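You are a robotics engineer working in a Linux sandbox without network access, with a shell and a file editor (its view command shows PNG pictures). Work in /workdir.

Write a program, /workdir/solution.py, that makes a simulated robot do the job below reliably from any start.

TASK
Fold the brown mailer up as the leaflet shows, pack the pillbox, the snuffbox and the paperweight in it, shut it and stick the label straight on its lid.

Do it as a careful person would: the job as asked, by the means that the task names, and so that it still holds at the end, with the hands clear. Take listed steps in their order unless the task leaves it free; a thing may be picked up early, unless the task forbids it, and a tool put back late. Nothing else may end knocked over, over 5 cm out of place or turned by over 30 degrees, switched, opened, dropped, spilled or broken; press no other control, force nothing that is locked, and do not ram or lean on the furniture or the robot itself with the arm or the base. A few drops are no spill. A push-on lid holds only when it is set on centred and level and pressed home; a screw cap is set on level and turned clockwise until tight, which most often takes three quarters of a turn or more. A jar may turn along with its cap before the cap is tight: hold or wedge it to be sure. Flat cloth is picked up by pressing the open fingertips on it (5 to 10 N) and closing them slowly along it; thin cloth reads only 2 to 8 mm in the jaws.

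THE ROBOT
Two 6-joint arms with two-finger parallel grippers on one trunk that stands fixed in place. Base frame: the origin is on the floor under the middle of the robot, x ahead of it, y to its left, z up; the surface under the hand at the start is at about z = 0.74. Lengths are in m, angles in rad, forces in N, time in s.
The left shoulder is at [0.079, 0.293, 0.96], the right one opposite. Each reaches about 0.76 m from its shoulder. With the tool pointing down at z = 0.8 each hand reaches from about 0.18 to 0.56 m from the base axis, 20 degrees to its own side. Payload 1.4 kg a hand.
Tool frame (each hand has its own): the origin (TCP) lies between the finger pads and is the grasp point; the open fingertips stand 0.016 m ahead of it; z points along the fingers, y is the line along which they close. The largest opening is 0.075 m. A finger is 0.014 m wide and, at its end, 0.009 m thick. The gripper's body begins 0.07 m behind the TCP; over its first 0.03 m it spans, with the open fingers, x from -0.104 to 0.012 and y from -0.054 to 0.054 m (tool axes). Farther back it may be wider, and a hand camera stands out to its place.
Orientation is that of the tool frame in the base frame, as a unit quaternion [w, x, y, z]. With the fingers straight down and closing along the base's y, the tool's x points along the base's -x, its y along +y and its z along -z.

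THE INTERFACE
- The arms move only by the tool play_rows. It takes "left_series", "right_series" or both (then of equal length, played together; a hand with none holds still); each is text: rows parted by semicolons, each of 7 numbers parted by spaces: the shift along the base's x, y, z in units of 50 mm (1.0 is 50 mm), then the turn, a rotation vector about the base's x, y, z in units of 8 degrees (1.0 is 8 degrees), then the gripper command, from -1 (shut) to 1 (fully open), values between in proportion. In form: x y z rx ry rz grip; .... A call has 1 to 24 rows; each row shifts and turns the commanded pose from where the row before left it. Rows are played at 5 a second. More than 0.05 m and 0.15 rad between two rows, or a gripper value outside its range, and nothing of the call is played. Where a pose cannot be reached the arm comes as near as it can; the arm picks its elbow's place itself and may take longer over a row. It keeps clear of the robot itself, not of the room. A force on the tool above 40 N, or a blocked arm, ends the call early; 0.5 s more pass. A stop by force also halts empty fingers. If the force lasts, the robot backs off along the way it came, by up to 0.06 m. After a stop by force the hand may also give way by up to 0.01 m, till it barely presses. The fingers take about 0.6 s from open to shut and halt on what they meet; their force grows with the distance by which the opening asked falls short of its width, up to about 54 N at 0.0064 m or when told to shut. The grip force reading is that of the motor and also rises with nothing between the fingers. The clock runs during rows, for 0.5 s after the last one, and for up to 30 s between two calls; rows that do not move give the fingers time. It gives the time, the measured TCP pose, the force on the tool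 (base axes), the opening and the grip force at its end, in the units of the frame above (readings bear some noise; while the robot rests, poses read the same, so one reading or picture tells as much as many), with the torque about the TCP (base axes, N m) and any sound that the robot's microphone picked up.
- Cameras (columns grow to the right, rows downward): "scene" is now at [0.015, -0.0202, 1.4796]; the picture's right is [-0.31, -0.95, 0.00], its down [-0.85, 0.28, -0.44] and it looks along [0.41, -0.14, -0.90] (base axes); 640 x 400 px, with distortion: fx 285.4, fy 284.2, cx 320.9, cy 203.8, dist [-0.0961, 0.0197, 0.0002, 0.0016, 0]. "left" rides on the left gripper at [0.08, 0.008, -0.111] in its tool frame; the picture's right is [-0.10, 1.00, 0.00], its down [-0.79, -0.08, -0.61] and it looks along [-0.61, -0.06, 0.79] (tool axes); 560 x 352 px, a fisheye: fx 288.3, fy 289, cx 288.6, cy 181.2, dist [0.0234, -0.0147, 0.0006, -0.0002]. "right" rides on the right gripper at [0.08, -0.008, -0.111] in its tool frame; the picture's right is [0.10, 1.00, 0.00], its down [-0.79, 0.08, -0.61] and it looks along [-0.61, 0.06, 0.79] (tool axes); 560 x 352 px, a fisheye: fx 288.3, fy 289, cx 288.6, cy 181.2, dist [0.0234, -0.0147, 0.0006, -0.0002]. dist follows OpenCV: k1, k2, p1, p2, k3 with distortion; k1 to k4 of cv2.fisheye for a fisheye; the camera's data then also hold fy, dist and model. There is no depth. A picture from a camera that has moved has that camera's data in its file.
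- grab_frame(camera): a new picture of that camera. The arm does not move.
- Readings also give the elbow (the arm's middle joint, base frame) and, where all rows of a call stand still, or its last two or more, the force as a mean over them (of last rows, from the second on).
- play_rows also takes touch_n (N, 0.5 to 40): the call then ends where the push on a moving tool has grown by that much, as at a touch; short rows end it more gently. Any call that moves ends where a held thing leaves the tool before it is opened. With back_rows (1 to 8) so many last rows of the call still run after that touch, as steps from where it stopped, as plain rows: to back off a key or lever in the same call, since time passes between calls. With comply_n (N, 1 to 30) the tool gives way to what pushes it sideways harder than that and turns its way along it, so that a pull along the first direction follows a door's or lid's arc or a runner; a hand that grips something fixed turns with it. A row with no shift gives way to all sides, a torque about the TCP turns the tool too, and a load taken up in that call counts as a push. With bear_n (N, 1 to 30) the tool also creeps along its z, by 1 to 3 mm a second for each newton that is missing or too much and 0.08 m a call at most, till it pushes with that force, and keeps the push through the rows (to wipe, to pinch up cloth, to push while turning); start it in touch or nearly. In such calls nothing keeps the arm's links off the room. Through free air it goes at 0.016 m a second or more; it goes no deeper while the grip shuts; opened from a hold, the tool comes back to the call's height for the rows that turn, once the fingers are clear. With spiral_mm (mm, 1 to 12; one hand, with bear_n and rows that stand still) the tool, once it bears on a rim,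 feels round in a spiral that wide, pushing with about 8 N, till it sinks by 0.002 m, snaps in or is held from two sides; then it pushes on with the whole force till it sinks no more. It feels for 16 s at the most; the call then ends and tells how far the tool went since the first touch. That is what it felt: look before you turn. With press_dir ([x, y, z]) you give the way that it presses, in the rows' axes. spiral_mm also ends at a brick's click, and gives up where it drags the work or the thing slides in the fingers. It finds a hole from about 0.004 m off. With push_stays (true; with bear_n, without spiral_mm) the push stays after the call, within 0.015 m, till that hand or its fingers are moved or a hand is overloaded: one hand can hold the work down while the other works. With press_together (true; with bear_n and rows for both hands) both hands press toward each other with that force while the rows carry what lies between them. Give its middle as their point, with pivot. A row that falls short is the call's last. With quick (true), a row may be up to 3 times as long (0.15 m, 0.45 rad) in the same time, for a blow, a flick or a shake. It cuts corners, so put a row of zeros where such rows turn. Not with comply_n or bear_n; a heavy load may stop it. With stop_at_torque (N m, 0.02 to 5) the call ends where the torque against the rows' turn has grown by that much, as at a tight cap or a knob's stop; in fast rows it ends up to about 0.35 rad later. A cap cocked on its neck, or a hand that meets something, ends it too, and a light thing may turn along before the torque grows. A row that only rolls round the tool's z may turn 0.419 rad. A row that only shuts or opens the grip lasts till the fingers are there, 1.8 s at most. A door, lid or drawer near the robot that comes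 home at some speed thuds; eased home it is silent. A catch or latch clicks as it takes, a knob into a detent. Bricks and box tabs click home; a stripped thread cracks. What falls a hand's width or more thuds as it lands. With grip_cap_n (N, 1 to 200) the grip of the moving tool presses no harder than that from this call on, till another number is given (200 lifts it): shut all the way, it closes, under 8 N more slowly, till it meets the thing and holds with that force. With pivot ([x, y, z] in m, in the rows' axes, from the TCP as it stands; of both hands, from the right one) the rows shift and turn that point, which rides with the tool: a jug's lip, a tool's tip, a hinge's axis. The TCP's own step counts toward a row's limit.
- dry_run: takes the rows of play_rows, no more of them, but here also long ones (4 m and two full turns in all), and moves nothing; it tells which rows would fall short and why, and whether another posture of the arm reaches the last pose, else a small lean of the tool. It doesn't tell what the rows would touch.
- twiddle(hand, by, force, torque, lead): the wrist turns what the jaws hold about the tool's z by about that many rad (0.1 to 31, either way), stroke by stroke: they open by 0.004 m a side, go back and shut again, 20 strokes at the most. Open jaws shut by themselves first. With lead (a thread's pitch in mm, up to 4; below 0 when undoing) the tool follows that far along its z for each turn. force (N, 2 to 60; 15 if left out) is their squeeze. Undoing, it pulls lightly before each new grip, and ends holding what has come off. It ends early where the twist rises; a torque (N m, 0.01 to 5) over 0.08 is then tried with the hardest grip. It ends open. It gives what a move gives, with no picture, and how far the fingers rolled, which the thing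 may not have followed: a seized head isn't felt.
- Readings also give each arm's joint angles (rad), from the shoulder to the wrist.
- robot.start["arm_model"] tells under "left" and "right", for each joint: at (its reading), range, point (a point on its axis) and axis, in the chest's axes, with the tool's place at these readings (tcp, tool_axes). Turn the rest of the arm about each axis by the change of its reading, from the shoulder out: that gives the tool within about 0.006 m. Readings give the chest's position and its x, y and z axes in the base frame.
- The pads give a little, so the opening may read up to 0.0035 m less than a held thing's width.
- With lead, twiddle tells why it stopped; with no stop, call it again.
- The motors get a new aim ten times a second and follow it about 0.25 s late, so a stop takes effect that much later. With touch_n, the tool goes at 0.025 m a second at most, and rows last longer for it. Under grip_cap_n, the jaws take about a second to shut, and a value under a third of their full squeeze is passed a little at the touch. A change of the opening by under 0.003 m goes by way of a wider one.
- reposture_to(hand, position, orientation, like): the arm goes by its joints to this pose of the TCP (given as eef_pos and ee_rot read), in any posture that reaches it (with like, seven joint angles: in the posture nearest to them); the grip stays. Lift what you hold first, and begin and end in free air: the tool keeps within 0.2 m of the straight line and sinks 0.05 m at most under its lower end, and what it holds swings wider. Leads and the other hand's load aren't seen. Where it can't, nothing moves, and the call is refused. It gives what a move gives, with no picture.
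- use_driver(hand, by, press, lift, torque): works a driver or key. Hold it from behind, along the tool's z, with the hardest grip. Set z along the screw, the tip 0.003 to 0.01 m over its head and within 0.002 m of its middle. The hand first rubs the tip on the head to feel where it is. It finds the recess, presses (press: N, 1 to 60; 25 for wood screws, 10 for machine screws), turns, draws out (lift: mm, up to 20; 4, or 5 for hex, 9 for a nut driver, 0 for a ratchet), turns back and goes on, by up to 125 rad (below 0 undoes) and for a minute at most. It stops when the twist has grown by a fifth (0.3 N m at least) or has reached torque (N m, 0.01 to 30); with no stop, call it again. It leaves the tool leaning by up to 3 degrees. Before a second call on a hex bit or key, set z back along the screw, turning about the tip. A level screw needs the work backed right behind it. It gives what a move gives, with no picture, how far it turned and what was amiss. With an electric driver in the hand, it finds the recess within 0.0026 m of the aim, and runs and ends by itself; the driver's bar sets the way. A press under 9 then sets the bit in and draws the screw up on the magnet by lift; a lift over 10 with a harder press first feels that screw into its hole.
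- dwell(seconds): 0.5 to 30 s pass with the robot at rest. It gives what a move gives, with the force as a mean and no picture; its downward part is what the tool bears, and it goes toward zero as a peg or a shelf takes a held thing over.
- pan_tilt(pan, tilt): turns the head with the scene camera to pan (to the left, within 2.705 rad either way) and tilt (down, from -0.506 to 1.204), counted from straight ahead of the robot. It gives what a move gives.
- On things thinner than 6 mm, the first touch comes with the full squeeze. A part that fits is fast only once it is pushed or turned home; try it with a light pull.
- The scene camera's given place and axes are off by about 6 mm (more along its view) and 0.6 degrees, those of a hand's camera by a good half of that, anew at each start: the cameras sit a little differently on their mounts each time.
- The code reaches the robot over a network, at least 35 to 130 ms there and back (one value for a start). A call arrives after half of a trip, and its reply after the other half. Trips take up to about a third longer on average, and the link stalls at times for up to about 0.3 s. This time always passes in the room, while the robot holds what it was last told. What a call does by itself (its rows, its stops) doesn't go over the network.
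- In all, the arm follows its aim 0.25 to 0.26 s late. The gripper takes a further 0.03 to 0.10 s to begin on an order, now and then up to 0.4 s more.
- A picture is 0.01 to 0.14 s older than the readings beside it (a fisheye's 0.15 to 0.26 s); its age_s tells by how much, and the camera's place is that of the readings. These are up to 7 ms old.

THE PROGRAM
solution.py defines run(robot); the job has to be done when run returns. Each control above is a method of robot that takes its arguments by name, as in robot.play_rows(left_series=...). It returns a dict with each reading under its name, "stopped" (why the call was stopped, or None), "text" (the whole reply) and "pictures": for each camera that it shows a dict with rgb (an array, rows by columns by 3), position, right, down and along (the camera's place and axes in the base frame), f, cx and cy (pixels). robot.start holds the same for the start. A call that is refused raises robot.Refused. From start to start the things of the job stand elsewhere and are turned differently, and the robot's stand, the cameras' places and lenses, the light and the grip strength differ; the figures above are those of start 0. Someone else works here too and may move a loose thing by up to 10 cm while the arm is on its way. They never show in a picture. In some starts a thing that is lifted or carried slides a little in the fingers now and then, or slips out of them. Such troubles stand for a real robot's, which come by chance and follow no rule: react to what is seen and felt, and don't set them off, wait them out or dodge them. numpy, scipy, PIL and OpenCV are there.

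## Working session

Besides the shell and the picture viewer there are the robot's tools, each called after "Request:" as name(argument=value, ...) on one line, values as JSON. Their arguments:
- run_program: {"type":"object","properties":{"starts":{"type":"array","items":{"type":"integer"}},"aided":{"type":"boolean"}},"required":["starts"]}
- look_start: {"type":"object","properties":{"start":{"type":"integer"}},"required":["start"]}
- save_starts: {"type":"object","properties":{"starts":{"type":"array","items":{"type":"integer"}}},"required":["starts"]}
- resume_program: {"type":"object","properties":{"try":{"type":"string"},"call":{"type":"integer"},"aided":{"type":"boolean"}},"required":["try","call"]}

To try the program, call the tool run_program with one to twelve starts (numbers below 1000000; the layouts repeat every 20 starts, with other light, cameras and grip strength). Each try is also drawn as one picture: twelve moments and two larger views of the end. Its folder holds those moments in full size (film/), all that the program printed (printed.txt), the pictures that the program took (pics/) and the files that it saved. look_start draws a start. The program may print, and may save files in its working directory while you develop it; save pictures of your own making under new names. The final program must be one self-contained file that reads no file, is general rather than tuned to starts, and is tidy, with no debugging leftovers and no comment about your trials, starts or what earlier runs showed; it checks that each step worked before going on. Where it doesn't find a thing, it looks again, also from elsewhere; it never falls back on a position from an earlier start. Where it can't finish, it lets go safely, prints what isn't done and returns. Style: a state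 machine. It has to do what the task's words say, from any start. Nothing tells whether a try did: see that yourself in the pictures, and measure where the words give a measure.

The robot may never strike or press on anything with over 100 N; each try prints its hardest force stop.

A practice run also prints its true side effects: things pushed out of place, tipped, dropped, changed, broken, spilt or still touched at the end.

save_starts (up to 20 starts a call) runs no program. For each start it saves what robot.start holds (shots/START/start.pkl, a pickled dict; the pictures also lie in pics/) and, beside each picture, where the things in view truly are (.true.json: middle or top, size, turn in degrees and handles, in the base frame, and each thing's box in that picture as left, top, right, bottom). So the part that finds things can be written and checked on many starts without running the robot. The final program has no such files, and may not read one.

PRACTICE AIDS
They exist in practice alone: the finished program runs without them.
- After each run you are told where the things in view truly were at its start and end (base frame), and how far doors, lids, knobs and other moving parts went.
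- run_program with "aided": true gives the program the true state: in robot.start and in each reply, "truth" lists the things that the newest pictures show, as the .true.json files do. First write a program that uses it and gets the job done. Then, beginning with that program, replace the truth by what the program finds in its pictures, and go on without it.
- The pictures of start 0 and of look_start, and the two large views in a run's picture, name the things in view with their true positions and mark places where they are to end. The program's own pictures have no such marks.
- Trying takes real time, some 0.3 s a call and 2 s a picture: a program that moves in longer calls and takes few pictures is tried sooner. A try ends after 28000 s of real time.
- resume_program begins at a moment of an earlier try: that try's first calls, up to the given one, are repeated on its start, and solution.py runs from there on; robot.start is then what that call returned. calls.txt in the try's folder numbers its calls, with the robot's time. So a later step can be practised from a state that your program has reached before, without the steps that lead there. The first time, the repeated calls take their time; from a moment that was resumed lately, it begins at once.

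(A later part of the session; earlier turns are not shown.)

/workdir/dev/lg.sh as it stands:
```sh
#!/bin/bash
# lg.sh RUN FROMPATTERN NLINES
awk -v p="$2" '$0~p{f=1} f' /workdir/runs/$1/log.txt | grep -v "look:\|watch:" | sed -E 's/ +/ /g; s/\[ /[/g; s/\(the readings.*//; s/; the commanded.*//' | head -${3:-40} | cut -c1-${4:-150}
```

```bash
cd /workdir && cat src/f_walls.py src/g_sides.py src/i_things.py
```

```text
# ------------------------------------------------- front and back walls

class Flap:
    """A flap in a Side's terms. Unfolded, it runs from the point `hinge` in the direction `out`; it folds towards `up`."""

    def __init__(self, hinge, out, radius, up=EZ, along=EY):
        self.hinge, self.out, self.radius = np.array(hinge, float), np.array(out, float), radius
        self.up, self.along = up, along

    def radial(self, angle):
        return self.out * cosd(angle) + self.up * sind(angle)

    def point(self, angle, radius=None, behind=0.0):
        """A point on the flap, by default on its edge, or a little behind its outer face."""
        return self.hinge + (radius or self.radius) * self.radial(angle) - behind * self.radial(angle + 90)

    def push(self, angle, bend, bite=0.0):
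        """A force from its parts round the hinge and towards it."""
        return bend * self.radial(angle + 90) - bite * self.radial(angle)


def ear_flap(wall, angle):
    """The ear of the front or back wall, with that wall at this angle."""
    way = 1 if wall == 'back' else -1
    wall = Flap((way * WALL_U, EAR_V, CARD / 2), way * EX, 55)
    return Flap(wall.hinge, EY, 48, wall.radial(angle + 90), wall.radial(angle))


def lift_edge(rig, side, flap, att, bite, bend, top, rest=0.0, roll=15, slant=0.0):
    """Push on a flap's cut edge with the side of a fingertip, carry the edge up by friction, and let it back."""
    att = np.array(att, float)
    foot = flap.point(rest) * (1, 1, 0) + side.reach(att, -flap.out) * flap.out + (side.reach(att, -EZ) - 1) * EZ
    stroke(rig, side.hand, [side.leg(foot + 8 * flap.out + 10 * EZ, att), side.leg(foot + 5 * flap.out, att, -1.5 * EZ),
                            side.leg(foot - 2 * flap.out, att, -3 * flap.out - 1.5 * EZ),
                            side.leg(foot, att, slant * EY - 0.85 * bite * flap.out - 1.5 * EZ)], 0.04)
    offset = side.local(rig.tip(side.hand).p) - flap.point(rest)
    angles = np.r_[rest + np.array([0, 4, 8, 13]), np.linspace(rest + 20, top, int((top - rest) / 10))]
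    legs = []
    for angle in angles:
        share = min((angle - rest) / 16, 1)
        push = flap.push(angle, bend * share, bite) + slant * cosd(angle) * EY
        legs.append(side.leg(flap.point(angle) + offset, att + np.r_[0, flap.out[:2]] * roll * share, push))
    stroke(rig, side.hand, legs)
    back = np.linspace(top, 0.45 * top, 4)
    legs = [side.leg(flap.point(angle) + offset + k * 4 * flap.out, att) for k, angle in enumerate(back)]
    stroke(rig, side.hand, legs + [side.leg(flap.point(back[-1]) + offset + 28 * flap.out, att)], 0.1)


def lift_back(rig, mailer):
    """Hold the floor down and lift lid and back wall by the edge of a wing, till the wall keeps a bend."""
    left, right = mailer.side('left'), mailer.side('right')
    att, wing, rest = (-45, -12, 15), Flap((WALL_U, 104, CARD / 2), EX, 143), mailer['back']
    rows = rig.swing('right', right.pose((150, 200, 120), att), 0)
    rig.play({'right': rows + rig.swing('right', right.pose((212, 104, 60), att), after=rows[-1])})
    hold_down(rig, left, (8, 0, 3), (90, -8, 35), 22)
    if rest < 5:
        lift_edge(rig, right, wing, att, 6, 2.5, 36, slant=-1.5)
    lift_edge(rig, right, wing, att, 4, 2.5, 74, max(rest, 8), slant=-1.2)
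    rig.move('right', [right.pose((190, 170, 130), att)], 0.12)
    rig.play({'left': let_up(rig, 'left', (0, 0.03, 0.06))})


def press_over(rig, side, flap, way, rest, top, hold):
    """Hook a fingertip behind a raised flap, press the flap over to `top`, hold it there and let it back.

    The way gives, at some angles of the flap, the tip's (radius, distance behind the flap) and the hand's attitude.
    """
    def leg(angle, push=True, clear=0.0, wide=0.0):
        radius, behind, w, moment, bite, *att = (np.interp(angle, list(way), part) for part in zip(*way.values()))
        force = moment / (radius * MM) * np.clip((angle - rest) / 35, 0, 1)
        return side.leg(flap.point(angle, radius + wide, behind) + w * flap.along - clear * unit(flap.radial(angle + 90) * (1, 1, 0)), att, flap.push(angle, force, bite * force + 0.7) * push)

    def drawn(pose):
        return pose * Pose((0, 0, -0.06))

    first = leg(rest, False, 14, 6).pose
    rows = rig.swing(side.hand, drawn(first), 0)
    rig.play({side.hand: rows + rig.line(side.hand, [first], after=rows[-1])})
    stroke(rig, side.hand, [leg(angle) for angle in np.linspace(rest, top, 2 + int((top - rest) / 10))])
    rig.robot.dwell(seconds=hold)
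    legs = [leg(angle, False) for angle in np.linspace(top - 10, 100, 4)] + [leg(88, False, 3), leg(78, False, 8)]
    stroke(rig, side.hand, legs + [drawn(legs[-1].pose)], 0.1)


BACK_WAY = {10: (150, 17, 86, 0.33, 0.3, -70, 0, 30, 0),
            36: (137, 37, 84, 0.33, 0.3, -70, 0, 30, 0),
            60: (122, 30, 82, 0.33, 0.3, -70, 0, 30, 0),
            90: (105, 15, 76, 0.33, 0.6, -70, 6, 30, 0),
            108: (78, 9, 70, 0.33, 0.9, -70, 16, 32, 0),
            122: (56, 7, 66, 0.34, 0.9, -70, 16, 28, 0),
            135: (54, 6, 66, 0.38, 0.5, -70, 10, 20, 0),
            155: (54, 5, 66, 0.62, 0.3, -70, 0, 12, 0)}
FRONT_WAY = {44: (47, 15, -78, 0.33, 0.1, 70, 0, 41, -9),
             70: (43, 10, -78, 0.33, 0.1, 70, 0, 41, -12),
             90: (42, 7, -78, 0.33, 0.15, 70, 0, 41, -15),
             132: (44, 6, -78, 0.38, 0.2, 70, 0, 41, -9),
             155: (45, 5, -78, 0.6, 0.2, 70, 0, 41, -6)}


def press_back(rig, mailer):
    """Fold the back wall far over the floor, so that it springs back to upright."""
    hold_down(rig, mailer.side('left'), (-10, 172, 3), tilted(92, 42), 22, 60)
    press_over(rig, mailer.side('right'), Flap((WALL_U, 0, CARD / 2), EX, 143), BACK_WAY, mailer['back'], 160, 8)
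    rig.play({'left': let_up(rig, 'left', (0, 0.03, 0.08))})


def press_front(rig, mailer):
    """Fold the front wall far over the floor, so that it springs back to upright."""
    right, att = mailer.side('right'), (70, 0, 41)
    hold_down(rig, mailer.side('left'), (-8, 182, 3), tilted(92, 32), 22, 60)
    rig.play({'right': rig.swing('right', right.pose((-110, 40, 130), att), 0)})
    press_over(rig, right, Flap((-WALL_U, 0, CARD / 2), -EX, 55.2), FRONT_WAY, mailer['front'] - 3, 160, 10)
    rig.play({'left': let_up(rig, 'left', (0, 0.03, 0.08))})
    rig.move('right', [right.pose((-110, 60, 140), att)], 0.12)


def lift_front(rig, mailer):
    """Tip the blank back by its lid, pinch the raised front wall and bend it up against the table."""
    tipper, pincher, back = mailer.side('left'), mailer.side('right'), min(mailer['back'], 82)
    lid, att = Flap((WALL_U, 35, 1.4), EX, 118), (80, -38, 20)
    tips = [tipper.leg(lid.point(back - a, behind=-1.4 - tipper.reach(att, EX)), att) for a in (-10, 0, 8, 16, 23.5)]
    lean, gap, wall = 42, 50, Flap((-WALL_U, 65, 1.4), -EX, 16)
    jaws, across = (90, 0, 15, -lean), np.array([cosd(lean), 0, sind(lean)]) * gap / 2
    under = wall.point(90 - lean)
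    before = under + (-52, 0, 8)
    rows = rig.swing('right', pincher.pose(before + across + (10, 20, 70), jaws), gap * MM)
    rig.play({'right': rows + rig.line('right', [pincher.leg(before + across, jaws)], after=rows[-1])})
    aside = tips[0].pose.shifted(tipper.vector((-15, 130, 20)) * MM)
    rows = rig.swing('left', aside, 0)
    rig.play({'left': rows + rig.line('left', tips[:1], 0.12, after=rows[-1])})
    rig.move('left', tips[1:], 0.04)
    rig.move('right', [pincher.leg(under + across, jaws)], 0.04)

    def leg(angle, bend=1.0):
        return Leg(pincher.pose(wall.point(angle), jaws[:3] + (angle - 90,)), None,
                   pincher.wrench(-3.5 * bend * EZ, wall.hinge + 103 * EX - wall.point(angle)))

    rig.move('left', tips[-2:-1], 0.04)
    rig.move('right', [pincher.leg(under + across / 2, jaws, gap=gap / 2), leg(90 - lean)._replace(gap=0)], 0.02)
    rig.move('left', tips[-3::-1] + [aside], 0.12)
    rig.play({'left': rig.swing('left', PARK['left'])})
    rig.move('right', [leg(a) for a in (52, 60, 70, 80, 92)], 0.04, 25)
    rig.robot.dwell(seconds=3)
    rig.move('right', [leg(80, 0.5), leg(65, 0), leg(55, 0)], 0.04, 25)
    rig.grip('right', 0.02)
    rig.move('right', [pincher.pose(wall.point(55, 75) + 10 * EZ, jaws[:3] + (-35,))], 0.08)


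# ------------------------------------------------------ ears and side walls

EAR_WAY = {'front': {-20: (42, 9, 8, 0.07, 0.5, -75, -20, 15, 0),
                     20: (41, 9, 9, 0.07, 0.7, -75, -20, 17, 0),
                     45: (39, 9, 10, 0.07, 0.6, -75, -18, 20, 0),
                     90: (37, 6, 12, 0.08, 0.3, -75, -5, 22, 0),
                     125: (35, 8, 14, 0.08, 0.2, -80, 4, 26, 0),
                     160: (35, 9, 14, 0.09, 0.2, -80, 6, 27, 0)},
           'back': {-20: (42, 22, 13, 0.06, 0.5, -40, -28, 37, 0),
                    0: (40, 18, 13, 0.06, 0.5, -40, -28, 35, 0),
                    45: (37, 8, 13, 0.06, 0.4, -42, -35, 34, 0),
                    90: (35, 7, 14, 0.07, 0.2, -55, -38, 25, 0),
                    125: (35, 8, 15, 0.08, 0.2, -68, -36, 10, 0),
                    150: (35, 8, 15, 0.08, 0.2, -70, -36, 5, 0)}}
EAR_TOP, EAR_WALL = {'front': 132, 'back': 142}, {'front': 90, 'back': 80}


def fold_ears(rig, mailer, hand, walls):
    """Sweep one side's ears of these walls far into the box, so that they spring back to square."""
    side = mailer.side(hand)
    hold_down(rig, mailer.side(OTHER[hand]), (-3, 180, 3), tilted(108, 16), 18, 50)
    for wall in walls:
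        press_over(rig, side, ear_flap(wall, min(mailer[wall], EAR_WALL[wall])), EAR_WAY[wall], mailer[f'{hand} {wall} ear'], EAR_TOP[wall], 5)
        rig.move(hand, [side.pose((-40, 190, 130), (-30, -10, 25))], 0.15)
    rig.play({OTHER[hand]: let_up(rig, OTHER[hand], 0.09 * EZ)})


SIDE_U, ROLL_REACH = 3, 28
SIDE_FLAP = Flap((SIDE_U, OUTER_V, CARD / 2), EY, TIP_V + 2 - OUTER_V)
CREASE = [(3, 0, 5.3, -3), (8, 0.3, 5.3, -8), (14, 1, 5.3, -14), (21, 2.5, 5.3, -20), (29, 3.3, 5.3, -22), (34, 3.5, 5.3, -20)]
RAISE = [(7, 0.5, 3.5, 8), (12, 1, 4, 9), (18, 2, 4, 11), (25, 3, 3.5, 13), (33, 4, 2.8, 16), (42, 5, 2, 19), (52, 6, 1.2, 22),
         (64, 7, 0.6, 24), (76, 8, 0.4, 26), (88, 9, 0.4, 26), (100, 10, 0.4, 26)]
ROLL = [(22, 32, 29, 30, None, 0, 0), (45, 34, 31, 32, None, 0.5, 0), (65, 38, 33, 34, None, 1.5, 0), (82, 42, 34, 36, 12, 1.8, 0.6),
        (92, 52, 35, 36, 24, 2.5, 2), (92, 76, 35, 30, 8, 2.5, 5), (92, 95, 36, 22, 0, 2.5, 6), (92, 120, 37, 12, -1, 2.5, 5.5),
        (92, 145, 37, 4, -1, 2, 3), (92, 160, 37, 1, -1, 2, 2)]


def hold_floor(rig, side):
    hold_down(rig, side, (-1, 39, 3), (96, -15, 29), 16, 0, 90)


def leave_floor(rig, side):
    legs = [Leg(None, push=NO_PUSH), side.pose((-1, 55, 35), (96, -15, 32)), side.pose((-10, 95, 100), (96, -15, 36)), side.pose((-20, 190, 150), (70, -10, 25))]
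    rig.move(side.hand, legs, 0.15)


def crease_side(rig, side):
    """Lift a flat side strip by its cut edge, so that it keeps a kink and its edge stays off the table."""
    att, down = (0, -23, 0), -1.2 * EZ
    foot = SIDE_FLAP.point(0) * (1, 1, 0) + side.reach(att, -EY) * EY + (side.reach(att, -EZ) - 0.3) * EZ
    rig.play({side.hand: rig.swing(side.hand, side.pose(foot + (0, 15, 60), att), 0)})
    legs = [side.leg(foot + (0, 7, 10), att), side.leg(foot + 3 * EY, att, down), side.leg(foot - 2 * EY, att, down - 3 * EY)]
    stroke(rig, side.hand, legs + [side.leg(foot - EY, att, down + (rub, -4.5, 0)) for rub in (3, -3, 0)], 0.04)
    offset = side.local(rig.tip(side.hand).p) - SIDE_FLAP.point(0)
    legs = [side.leg(SIDE_FLAP.point(angle, SIDE_FLAP.radius - short) + offset, (0, -23, lean),
                     SIDE_FLAP.push(angle, 1.6 * min(1, angle / 20), bite)) for angle, short, bite, lean in CREASE]
    stroke(rig, side.hand, legs)
    rig.robot.dwell(seconds=1.5)
    stroke(rig, side.hand, [legs[3]._replace(push=NO_PUSH), side.pose(SIDE_FLAP.point(12) + 16 * EY, att)], 0.08)


def raise_side(rig, side):
    """Carry a side strip's kinked edge up on a fingertip till the wall nearly stands, and let it spring back."""
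    att = (0, -20, 8)
    foot = SIDE_FLAP.point(0) + (side.reach(att, -EY) - 3) * EY + 5 * EZ
    rig.play({side.hand: rig.swing(side.hand, side.pose(foot + (0, 22, 35), att), 0)})
    stroke(rig, side.hand, [side.leg(foot + (0, 12, 3), att), side.leg(foot, att, -3.5 * EY)], 0.06)
    offset = side.local(rig.tip(side.hand).p) - SIDE_FLAP.point(RAISE[0][0])
    legs = [side.leg(SIDE_FLAP.point(angle, SIDE_FLAP.radius - short) + offset * (1, 1, 1 - angle / 130), (0, -20 - max(0, angle - 46) / 5, lean),
                     SIDE_FLAP.push(angle, 1.6 * min(1, (angle - 5) / 14), bite)) for angle, short, bite, lean in RAISE]
    stroke(rig, side.hand, legs)
    rig.robot.dwell(seconds=2)
    stroke(rig, side.hand, [leg._replace(push=NO_PUSH) for leg in legs[-2:-7:-1]] + [legs[-6].pose.shifted(side.vector((0, 8, -5)) * MM)], 0.1)


def strip_point(outer, bend, reach, behind=0.0):
    """A point by a side wall's inner panel, `reach` from its hinge, with the wall folded by these angles."""
    strip = Flap((SIDE_U, OUTER_V, CARD / 2), EY, TOP_V - OUTER_V)
    hinge = strip.point(outer) + (INNER_V - TOP_V) * strip.radial(outer + min(0.8 * bend, 92))
    return hinge + reach * strip.radial(outer + bend) - behind * strip.radial(outer + bend + 90)


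def roll_leg(side, outer, bend, back, lean, clear, inward, down):
    """The inner fingertip on the inner panel's back, the other one `clear` of the upright wall, or shut."""
    axes = side.box.R @ about(EX, -side.sign * lean) @ attitude(0, back, 180)
    point = strip_point(outer, bend, ROLL_REACH, 4.8)
    gap = 0 if clear is None else max(0, (OUTER_V + CARD / 2 + clear - point[1]) / cosd(lean) - 3.3)
    shift = axes[:, 1] * side.sign * (gap / 2 + 3.3) + 3 * axes[:, 2]
    return Leg(Pose(side.pose(point, (0, 0, 0)).p + shift * MM, axes), gap * MM, side.wrench((0.4 * down, -inward, -down)))


def roll_side(rig, side, again):
    """Roll a raised side strip over the ears and squeeze its tab along the floor into the slot."""
    legs = [roll_leg(side, *key) for key in ROLL[4 * again:]]
    first = legs[0].pose.shifted(side.vector((0, 25, -6) if again else (0, 12, 0)) * MM)
    rows = rig.swing(side.hand, first * Pose((0, 0, -0.07)), 0.07 * again)
    rig.play({side.hand: rows + rig.line(side.hand, [first], after=rows[-1])})
    stroke(rig, side.hand, legs[:-2])
    rig.robot.dwell(seconds=4)
    stroke(rig, side.hand, legs[-2:])


def lock_side(rig, side):
    """Squeeze a rolled wall, and rock the hand so that the inner finger drives the tab down. Tells whether it clicked."""
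    def leg(lean, down=0.0, twist=0.0, gap=0, z=26):
        leg = side.leg((SIDE_U, EAR_V + 0.5, z), (0, -35, lean), (0.2 * down, 0, -down), gap)
        return leg._replace(push=leg.push + np.r_[0, 0, 0, side.box.R @ EX * side.sign * twist])

    clicks, other = rig.clicks, Side(side.box, OTHER[side.hand])
    rig.move(side.hand, [leg(0)])
    rig.grip(side.hand, 0)
    leave_floor(rig, other)
    for lean, twist in ((-3, 1.0), (-7, 1.6), (-12, 1.6), (-17, 1.6)):
        if rig.clicks == clicks:
            rig.move(side.hand, [leg(lean, 10, twist)])
    locked = rig.clicks > clicks
    gap = 22 if locked else 70
    rig.grip(side.hand, 0, grip_cap_n=22)
    rig.move(side.hand, [leg(-3, 4)])
    rig.grip(side.hand, 0.016)
    rig.move(side.hand, [leg(0, gap=gap, z=30)], grip_cap_n=200)
    rig.move(side.hand, [side.leg((SIDE_U - 25, EAR_V, 100), (0, -33, 0))], 0.1)
    return locked


def nudge_walls(rig, side, back):
    """Push the front wall and pull the back wall upright, where the friction in their creases keeps them."""
    att = (0, -20, 15)
    front = np.array([-WALL_U - CARD / 2 - side.reach(att, EX), 60, 46])
    rows = rig.swing(side.hand, side.pose(front + (-25, 10, 45), att), 0)
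    rows += rig.line(side.hand, [side.leg(front - 20 * EX, att)], after=rows[-1])
    rig.play({side.hand: rows})
    stroke(rig, side.hand, [side.leg(front + 2 * EX, att, 3 * EX)], 0.03)
    stroke(rig, side.hand, [side.leg(front - 12 * EX, att)], 0.02)
    hook, wing = (-10, -15, 42), Flap((WALL_U, 116, CARD / 2), EX, 108)
    behind, out = wing.point(back, behind=22), 42 * EY
    legs = [side.pose(front + (-25, 30, 45), att), side.pose((0, 165, 125), hook), side.pose(behind + out, hook), side.pose(behind, hook)]
    rig.move(side.hand, legs, 0.15)
    stroke(rig, side.hand, [side.leg(wing.point(98, behind=7), hook, -0.7 * EX)], 0.05)
    stroke(rig, side.hand, [side.leg(wing.point(84, behind=12), hook)], 0.025)
    rig.move(side.hand, [side.pose(wing.point(84, behind=12) + out, hook), side.pose((3, 220, 90), (0, -20, 20))], 0.15)


# ---------------------------------------------------------- things to pack

Thing = namedtuple('Thing', 'width length height place lean')
THINGS = {'pillbox': Thing(40, 40, 22, (8, -43), 35),
          'paperweight': Thing(38, 38, 23, (8, 43), 35),
          'snuffbox': Thing(34, 50, 22, (-12, 0), 29)}
GRASP_HEIGHT, SPARE_OPENING = 11 * MM, 26 * MM

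Grasp = namedtuple('Grasp', 'yaw lean width')


def inside(spot, box):
    u, v, _ = box.local(spot) / MM
    return abs(u) < 42 and abs(v) < 82


def in_the_way(spot, middle):
    """Whether a thing stands where the left hand works on a mailer that lies at this y."""
    return spot[1] - middle < (0.375 if spot[0] < 0.37 else 0.305)


def grasp_pose(spot, grasp):
    """The tip pose that has a thing standing on this spot between the left hand's pads."""
    return Pose(spot + GRASP_HEIGHT * EZ, attitude(grasp.yaw, grasp.lean, grasp.yaw + 180)) * Pose((0, 0, 6 * MM))


def clearance(pose, gap, spots):
    """How far the hand stays from things standing on these spots."""
    points = pose.apply(np.vstack([finger_hull(gap), HAND_HULL]))
    return min((np.maximum(np.linalg.norm((points - spot)[:, :2], axis=1) - 0.028, points[:, 2] - spot[2] - 0.026).min() for spot in spots), default=1.0)


def grasp_room(rig, spot, grasp, others):
    pose = grasp_pose(spot, grasp)
    room = min(rig.room('left', [pose, pose.shifted(0.036 * EZ)]), 1.5 * clearance(pose, grasp.width + SPARE_OPENING, others), 0.022)
    return room - 0.00003 * abs(grasp.yaw + 15) - 0.00004 * abs(grasp.lean - 30)


def choose_grasp(rig, name, spot, others, packing):
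    """The most roomy grasp of a thing, or None. For packing, it has to suit the thing's place in the box."""
    thing = THINGS[name]
    if thing.width == thing.length:
        ways = [(yaw, thing.width) for yaw in range(-105, 61, 15)]
    else:
        ways = [(wrap(spot.yaw + 90 * k), thing.width if k % 2 else thing.length) for k in range(4) if k % 2 or not packing]
    grasps = [Grasp(yaw, lean, width * MM) for yaw, width in ways for lean in ([thing.lean] if packing else [30, 15, 0, -15, 38, 45])]
    room, grasp = max((grasp_room(rig, spot.p, grasp, others) - 0.2 * (grasp.width - thing.width * MM), grasp) for grasp in grasps)
    return grasp if room > (0.008 if packing else -0.015) else None


def choose_aside(rig, name, grasp, middle, others):
    """Where to set a thing down so that it is out of the way and stands as packing needs it."""
    thing, best = THINGS[name], (-np.inf, None)
    yaws = (-15, -50, -90, 20) if thing.width == thing.length else (-15, -40, 10) if grasp.width < 0.04 else (-90, -70, 60)
    for rank, (y, x) in enumerate((y, x) for y in (0.325, 0.395) for x in (0.47, 0.395, 0.545, 0.43, 0.51)):
        spot = np.array([x, middle + y, TABLE_Z])
        for yaw in yaws if all(np.linalg.norm(spot - other) > 0.068 for other in others) else ():
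            room = grasp_room(rig, spot, grasp._replace(yaw=yaw), others) - 0.001 * rank
            if room > best[0]:
                best = room, grasp_pose(spot, grasp._replace(yaw=yaw))
    return best[1]


def pick(rig, spot, grasp):
    """Grasp a thing from just above it and lift it a little. Tells whether it is in the hand."""
    pose = grasp_pose(spot, grasp)
    above = Leg(pose.shifted(0.035 * EZ), min(grasp.width + SPARE_OPENING, OPENING))
    if rig.move('left', [above, pose], 0.07):
        rig.grip('left', 0)
        if holds(rig, grasp) and rig.move('left', [pose.shifted(0.036 * EZ)], 0.06, carrying=True) and holds(rig, grasp):
            return True
    rig.grip('left', above.gap)
    rig.move('left', [above])
    return False


def holds(rig, grasp):
    return abs(rig.opening('left') + 0.0015 - grasp.width) < 0.004


def carry(rig, grasp, way):
    """Carry the held thing along the way, let it go at the end and draw the hand up. Tells whether it got there."""
    if not (rig.move('left', way[:-1], 0.12, carrying=True) and holds(rig, grasp)):
        return False
    rig.move('left', way[-1:], 0.05, carrying=True)
    rig.grip('left', grasp.width + 0.006)
    rig.move('left', way[-2:-1])
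    return True


def pack(rig, name, grasp, box):
    """Carry the held thing over the left wall to its place in the box."""
    grasp = grasp._replace(yaw=box.yaw)
    goal = grasp_pose(box.apply(np.r_[THINGS[name].place, CARD] * MM), grasp)
    beside = grasp_pose(box.apply((-0.02, 0.17, 0.072)), grasp)
    packed = carry(rig, grasp, [beside, goal.shifted(box.R @ (-0.004, 0, 0.069)), goal])
    rig.move('left', [beside.shifted(0.03 * EZ)], 0.15)
    return packed
```

```bash
cd /workdir && dev/lg.sh 088_start22 "== fold_tuck" 42; echo; dev/lg.sh 088_start27 "== fold_tuck" 45
```

```text
== fold_tuck from call 437 t=799 real=1468: F=89 B=87 lid=1 tuck=45 LFe=89 LBe=89 Lw=84 Lo=90 Lt=82 Li=97 RFe=89 RBe=89 Rw=84 Ro=90 Rt=83 Ri=96 | (387
 451 come_astride:2 r[66 6 186] d[1 -1 1] g51 | F=89 B=87 lid=1 tuck=45 Lw=84 Rw=84 | (387.1 -0.9 1.3)
 455 crease_tuck:8 r[27 7 123] d[-10 -2 7] g30 | F=89 B=91 lid=7 tuck=139 Lw=84 Rw=84 | (387.1 -0.9 1.2)
 456 insist:10 r[25 9 123] d[-8 -4 7] g31 | F=89 B=91 lid=7 tuck=139 Lw=84 Rw=84 | (385.7 -0.9 0.8)
 457 insist:10 r[22 8 122] d[-4 -3 7] g32 | F=89 B=91 lid=8 tuck=138 Lw=84 Rw=84 | (385.1 -1.2 0.6)
 458 insist:10 r[15 8 123] d[2 -3 6] g32 | F=89 B=91 lid=7 tuck=137 Lw=84 Rw=84 | (377.1 -1.3 -0.2)
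 459 insist:10 r[13 9 124] d[4 -4 6] g32 | F=89 B=91 lid=7 tuck=137 Lw=84 Rw=84 | (375.0 -1.6 -0.6)
 MOVED brown mailer 39 mm [0.378, -0.041, 0.741] -84.0 0 call 461
 MOVED pillbox 39 mm [0.394, -0.088, 0.754] 127.0 0 call 461
 MOVED snuffbox 41 mm [0.365, -0.044, 0.754] 95.0 0 call 461
 MOVED paperweight 39 mm [0.379, 0.01, 0.754] -58.0 0 call 461
 461 leave_astride:2 r[18 27 193] d[0 -2 -1] g44 | F=89 B=91 tuck=81 Lw=84 Rw=84 | (377.9 -41.0 5.5)
== crease_tuck from call 450 t=822 real=1508: F=89 B=91 tuck=81 LFe=89 LBe=89 Lw=84 Lo=90 Lt=82 Li=97 RFe=89 RBe=90 Rw=84 Ro=90 Rt=83 Ri=96 | (378.0 -
 467 come_astride:2 r[46 6 171] d[0 -1 1] g33 | F=89 B=91 tuck=81 Lw=84 Rw=84 | (378.0 -41.0 5.6)
 471 lower_lid:10 r[-42 14 91] d[13 -9 14] g25 | F=89 B=91 lid=64 tuck=104 Lw=88 Rw=88 | (370.8 -44.9 4.4)
 472 lower_lid:14 r[-44 3 68] d[1 2 -3] g24 | F=89 B=91 lid=76 tuck=100 Lw=88 Rw=88 | (378.1 -36.0 3.5)
 473 insist:10 r[-43 3 68] d[1 2 -3] g24 | F=89 B=91 lid=76 tuck=100 Lw=88 Rw=88 | (378.1 -36.0 3.5)
 474 insist:10 r[-43 5 68] d[0 0 -3] g24 | F=89 B=91 lid=76 tuck=100 Lw=88 Rw=88 | (378.1 -36.0 3.5)
 475 insist:10 r[-42 5 68] d[-1 0 -3] g24 | F=89 B=91 lid=76 tuck=100 Lw=88 Rw=88 | (378.1 -36.0 3.5)
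 476 insist:10 r[-43 4 68] d[0 1 -3] g24 | F=89 B=91 lid=76 tuck=100 Lw=88 Rw=88 | (378.1 -35.8 3.5)
 478 lower_lid:17 r[-25 6 113] d[1 -1 1] g25 | F=89 B=91 lid=76 tuck=100 Lw=88 Rw=88 | (378.0 -36.3 3.7)
 479 leave_astride:2 r[-29 26 174] d[1 -1 1] g37 | F=89 B=91 lid=76 tuck=100 Lw=88 Rw=88 | (378.0 -36.3 3.6)
== lower_lid from call 466 t=847 real=1555: F=89 B=91 lid=76 tuck=100 LFe=89 LBe=89 Lw=88 Lo=90 Lt=82 Li=97 RFe=89 RBe=90 Rw=88 Ro=90 Rt=83 Ri=96 | (3
 485 hold_down:6 l[57 -7 49] d[4 2 -45] g0 | F=89 B=91 lid=76 tuck=100 Lw=88 Rw=88 | (378.0 -36.7 3.6)
 486 come_astride:2 r[-40 5 80] d[1 0 2] g48 | F=89 B=91 lid=76 tuck=100 Lw=88 Rw=88 | (378.0 -36.9 3.6)
 490 tuck_in:10 r[-37 2 67] d[5 3 -5] g34 | F=91 B=91 lid=74 tuck=106 Lw=88 Rw=88 | (378.7 -36.6 3.2)
 491 insist:10 r[-37 2 67] d[5 3 -5] g34 | F=91 B=91 lid=74 tuck=106 Lw=88 Rw=88 | (378.8 -36.6 3.1)
 492 insist:10 r[-37 2 67] d[5 3 -4] g34 | F=91 B=91 lid=74 tuck=106 Lw=88 Rw=88 | (378.8 -36.6 3.1)
 493 insist:10 r[-37 2 67] d[5 3 -4] g34 | F=91 B=91 lid=74 tuck=106 Lw=88 Rw=88 | (379.0 -36.6 3.0)
 494 insist:10 r[-37 2 67] d[5 3 -4] g33 | F=91 B=91 lid=74 tuck=106 Lw=88 Rw=88 | (379.0 -36.6 3.0)
 [call 495] stopped in row 3 (left hand): the force on the tool passed its limit at 40 N 
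 497 tuck_in:13 STOP r[-13 2 97] d[1 1 0] g33 | F=91 B=88 lid=46 tuck=137 Lw=87 Rw=87 | (371.7 -36.9 3.2)
 498 tuck_in:13 r[-25 2 83] d[-6 3 -9] g33 | F=91 B=89 lid=58 tuck=133 Lw=88 Rw=88 | (371.0 -37.1 3.0)
 499 insist:10 r[-30 2 78] d[-1 3 -4] g33 | F=91 B=91 lid=62 tuck=130 Lw=88 Rw=88 | (371.0 -37.2 3.0)
 500 insist:10 r[-29 3 77] d[-1 2 -3] g33 | F=91 B=91 lid=62 tuck=129 Lw=88 Rw=88 | (371.0 -37.3 3.0)
 501 insist:10 r[-30 4 75] d[0 1 -1] g33 | F=91 B=91 lid=63 tuck=128 Lw=88 Rw=88 | (371.0 -37.6 3.0)
 502 tuck_in:17 r[-42 8 58] d[-5 -3 -1] g44 | F=89 B=91 lid=91 tuck=89 Lw=89 Rw=89 | (371.1 -38.0 3.1)
 504 tuck_in:19 r[-47 8 117] d[0 -3 0] g44 l[64 37 81] d[3 0 1] g0 | F=89 B=91 lid=90 tuck=89 Lw=89 Rw=89 | (371.1 -38.0 3.1)
== shut_lid from call 484 t=883 real=1619: F=89 B=91 lid=90 tuck=89 LFe=89 LBe=90 Lw=89 Lo=90 Lt=82 Li=97 RFe=89 RBe=90 Rw=89 Ro=90 Rt=83 Ri=96 | (371
 510 slide_box:15 l[-1 116 103] d[1 -1 0] g0 r[1 116 103] d[-1 -1 0] g0 | F=89 B=91 lid=90 tuck=89 Lw=89 Rw=89 | (371.1 -38.0 3.1)
 512 slide_box:16 l[-8 143 93] d[0 -1 0] g0 r[99 71 91] d[2 0 2] g0 | F=89 B=91 lid=89 tuck=90 Lw=89 Rw=89 | (418.6 3.6 29.9)
== turn_box from call 509 t=897 real=1637: F=89 B=91 lid=89 tuck=90 LFe=89 LBe=90 Lw=89 Lo=90 Lt=82 Li=97 RFe=89 RBe=90 Rw=89 Ro=90 Rt=83 Ri=96 | (418

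== fold_tuck from call 498 t=896 real=1545: F=88 B=83 lid=7 tuck=44 LFe=89 LBe=89 Lw=82 Lo=90 Lt=83 Li=96 RFe=89 RBe=89 Rw=84 Ro=89 Rt=88 Ri=91 | (384
 512 come_astride:2 r[66 5 186] d[0 0 1] g51 | F=88 B=83 lid=7 tuck=44 Lw=82 Rw=84 | (384.8 3.2 2.9)
 516 crease_tuck:8 r[4 8 123] d[13 -3 7] g32 | F=88 B=90 lid=30 tuck=114 Lw=82 Rw=84 | (384.9 3.3 2.9)
 517 insist:10 r[8 9 122] d[10 -4 7] g32 | F=88 B=90 lid=29 tuck=120 Lw=82 Rw=84 | (384.9 3.3 2.9)
 518 insist:10 r[16 8 125] d[1 -3 4] g32 | F=88 B=90 lid=23 tuck=127 Lw=82 Rw=84 | (384.9 3.3 2.9)
 519 insist:10 r[25 6 127] d[-8 -1 2] g31 | F=88 B=90 lid=18 tuck=126 Lw=82 Rw=84 | (390.8 4.1 4.2)
 520 insist:10 r[23 5 128] d[-6 0 2] g31 | F=88 B=90 lid=18 tuck=126 Lw=82 Rw=84 | (390.8 4.1 4.2)
 522 leave_astride:2 r[17 25 192] d[1 0 0] g43 | F=88 B=90 lid=13 tuck=74 Lw=82 Rw=84 | (390.9 4.0 3.9)
== crease_tuck from call 511 t=918 real=1575: F=88 B=90 lid=13 tuck=74 LFe=89 LBe=89 Lw=82 Lo=90 Lt=83 Li=96 RFe=89 RBe=89 Rw=84 Ro=90 Rt=88 Ri=91 | (
 528 come_astride:2 r[27 4 168] d[3 1 1] g33 | F=88 B=90 lid=13 tuck=74 Lw=82 Rw=84 | (390.8 4.0 4.0)
 532 lower_lid:10 r[-12 5 120] d[-18 0 -14] g26 | F=88 B=91 lid=32 tuck=119 Lw=84 Rw=84 | (389.6 3.7 3.7)
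 MOVED brown mailer 24 mm [0.374, -0.014, 0.741] -87.0 0 call 533
 MOVED pillbox 24 mm [0.388, -0.066, 0.754] -7.0 0 call 533
 MOVED snuffbox 24 mm [0.363, -0.019, 0.754] -90.0 0 call 533
 MOVED paperweight 24 mm [0.374, 0.028, 0.754] 16.0 0 call 533
 [call 533] stopped in row 2 (right hand): the held thing left the tool
 536 lower_lid:13 r[-67 32 70] d[37 -27 36] g26 | F=88 B=91 lid=81 tuck=69 Lw=84 Rw=89 | (367.0 -21.4 2.5)
 536 lower_lid:13 r[-67 32 70] d[37 -27 36] g26 | F=88 B=91 lid=81 tuck=69 Lw=84 Rw=89 | (367.0 -21.4 2.5)
 MOVED brown mailer 22 mm [0.385, -0.008, 0.741] -87.0 0 call 537
 MOVED pillbox 22 mm [0.399, -0.06, 0.754] -7.0 0 call 537
 MOVED snuffbox 22 mm [0.374, -0.013, 0.754] -89.0 0 call 537
 MOVED paperweight 20 mm [0.384, 0.034, 0.754] 18.0 0 call 537
 537 lower_lid:14 r[-57 2 58] d[13 3 7] g26 | F=91 B=91 lid=84 tuck=68 Lw=89 Rw=89 | (384.8 -8.2 3.6)
 538 insist:10 r[-54 5 59] d[10 0 7] g26 | F=91 B=91 lid=84 tuck=68 Lw=89 Rw=89 | (387.4 -8.8 4.0)
 539 insist:10 r[-48 10 59] d[4 -5 7] g26 | F=91 B=91 lid=84 tuck=68 Lw=89 Rw=89 | (392.7 -9.8 5.1)
 540 insist:10 r[-48 10 59] d[4 -5 6] g26 | F=91 B=91 lid=84 tuck=68 Lw=89 Rw=89 | (392.7 -9.8 5.1)
 541 insist:10 r[-45 10 60] d[1 -5 5] g26 | F=91 B=91 lid=83 tuck=70 Lw=89 Rw=89 | (394.8 -9.7 5.3)
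 543 lower_lid:17 r[-27 6 114] d[2 -1 0] g25 | F=91 B=91 lid=53 tuck=70 Lw=88 Rw=88 | (394.8 -9.7 5.3)
 544 leave_astride:2 r[-28 25 176] d[1 0 1] g38 | F=91 B=91 lid=53 tuck=70 Lw=88 Rw=88 | (394.9 -9.7 5.3)
== lower_lid from call 527 t=948 real=1629: F=91 B=91 lid=53 tuck=70 LFe=89 LBe=89 Lw=88 Lo=90 Lt=94 Li=96 RFe=89 RBe=89 Rw=88 Ro=90 Rt=88 Ri=91 | (39
 550 hold_down:6 l[63 -6 4] d[-2 1 -1] g0 | F=91 B=91 lid=53 tuck=70 Lw=88 Rw=88 | (393.4 -9.4 5.0)
 551 come_astride:2 r[-33 5 123] d[1 0 1] g54 | F=91 B=91 lid=53 tuck=70 Lw=88 Rw=88 | (393.4 -9.4 5.0)
 555 tuck_in:10 r[-33 7 86] d[11 -2 10] g34 | F=91 B=90 lid=73 tuck=89 Lw=88 Rw=88 | (393.9 -9.7 5.3)
 556 insist:10 r[-33 7 86] d[10 -2 9] g34 | F=91 B=90 lid=73 tuck=89 Lw=88 Rw=88 | (393.9 -9.7 5.3)
 557 insist:10 r[-32 8 87] d[9 -3 8] g35 | F=91 B=90 lid=73 tuck=89 Lw=88 Rw=88 | (394.1 -9.7 5.1)
 558 insist:10 r[-31 8 87] d[8 -3 8] g35 | F=91 B=90 lid=73 tuck=89 Lw=88 Rw=88 | (394.3 -9.3 5.2)
 559 insist:10 r[-30 8 87] d[8 -3 8] g35 | F=91 B=90 lid=73 tuck=89 Lw=88 Rw=88 | (394.3 -9.3 5.2)
 560 tuck_in:13 r[-35 6 82] d[8 -1 4] g33 | F=91 B=90 lid=76 tuck=85 Lw=88 Rw=88 | (394.4 -9.1 5.0)
 561 insist:10 r[-35 5 81] d[8 0 4] g33 | F=91 B=90 lid=76 tuck=85 Lw=88 Rw=88 | (394.4 -9.1 5.0)
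 562 insist:10 r[-35 4 81] d[8 1 4] g33 | F=91 B=90 lid=76 tuck=85 Lw=88 Rw=88 | (394.4 -9.1 5.0)
 563 insist:10 r[-35 4 81] d[8 1 4] g33 | F=91 B=90 lid=76 tuck=85 Lw=88 Rw=88 | (394.4 -9.1 5.0)
 564 insist:10 r[-35 4 81] d[8 1 4] g33 | F=91 B=90 lid=76 tuck=85 Lw=88 Rw=88 | (394.4 -9.1 5.0)
 565 tuck_in:13 r[-41 -7 74] d[10 12 0] g33 | F=91 B=90 lid=76 tuck=85 Lw=88 Rw=88 | (394.4 -9.1 5.0)
 566 insist:10 r[-41 -7 74] d[10 12 0] g33 | F=91 B=90 lid=76 tuck=86 Lw=88 Rw=88 | (394.5 -9.1 5.1)
 567 insist:10 r[-41 -5 73] d[10 10 1] g33 | F=91 B=90 lid=76 tuck=86 Lw=88 Rw=88 | (394.7 -9.1 5.1)
```

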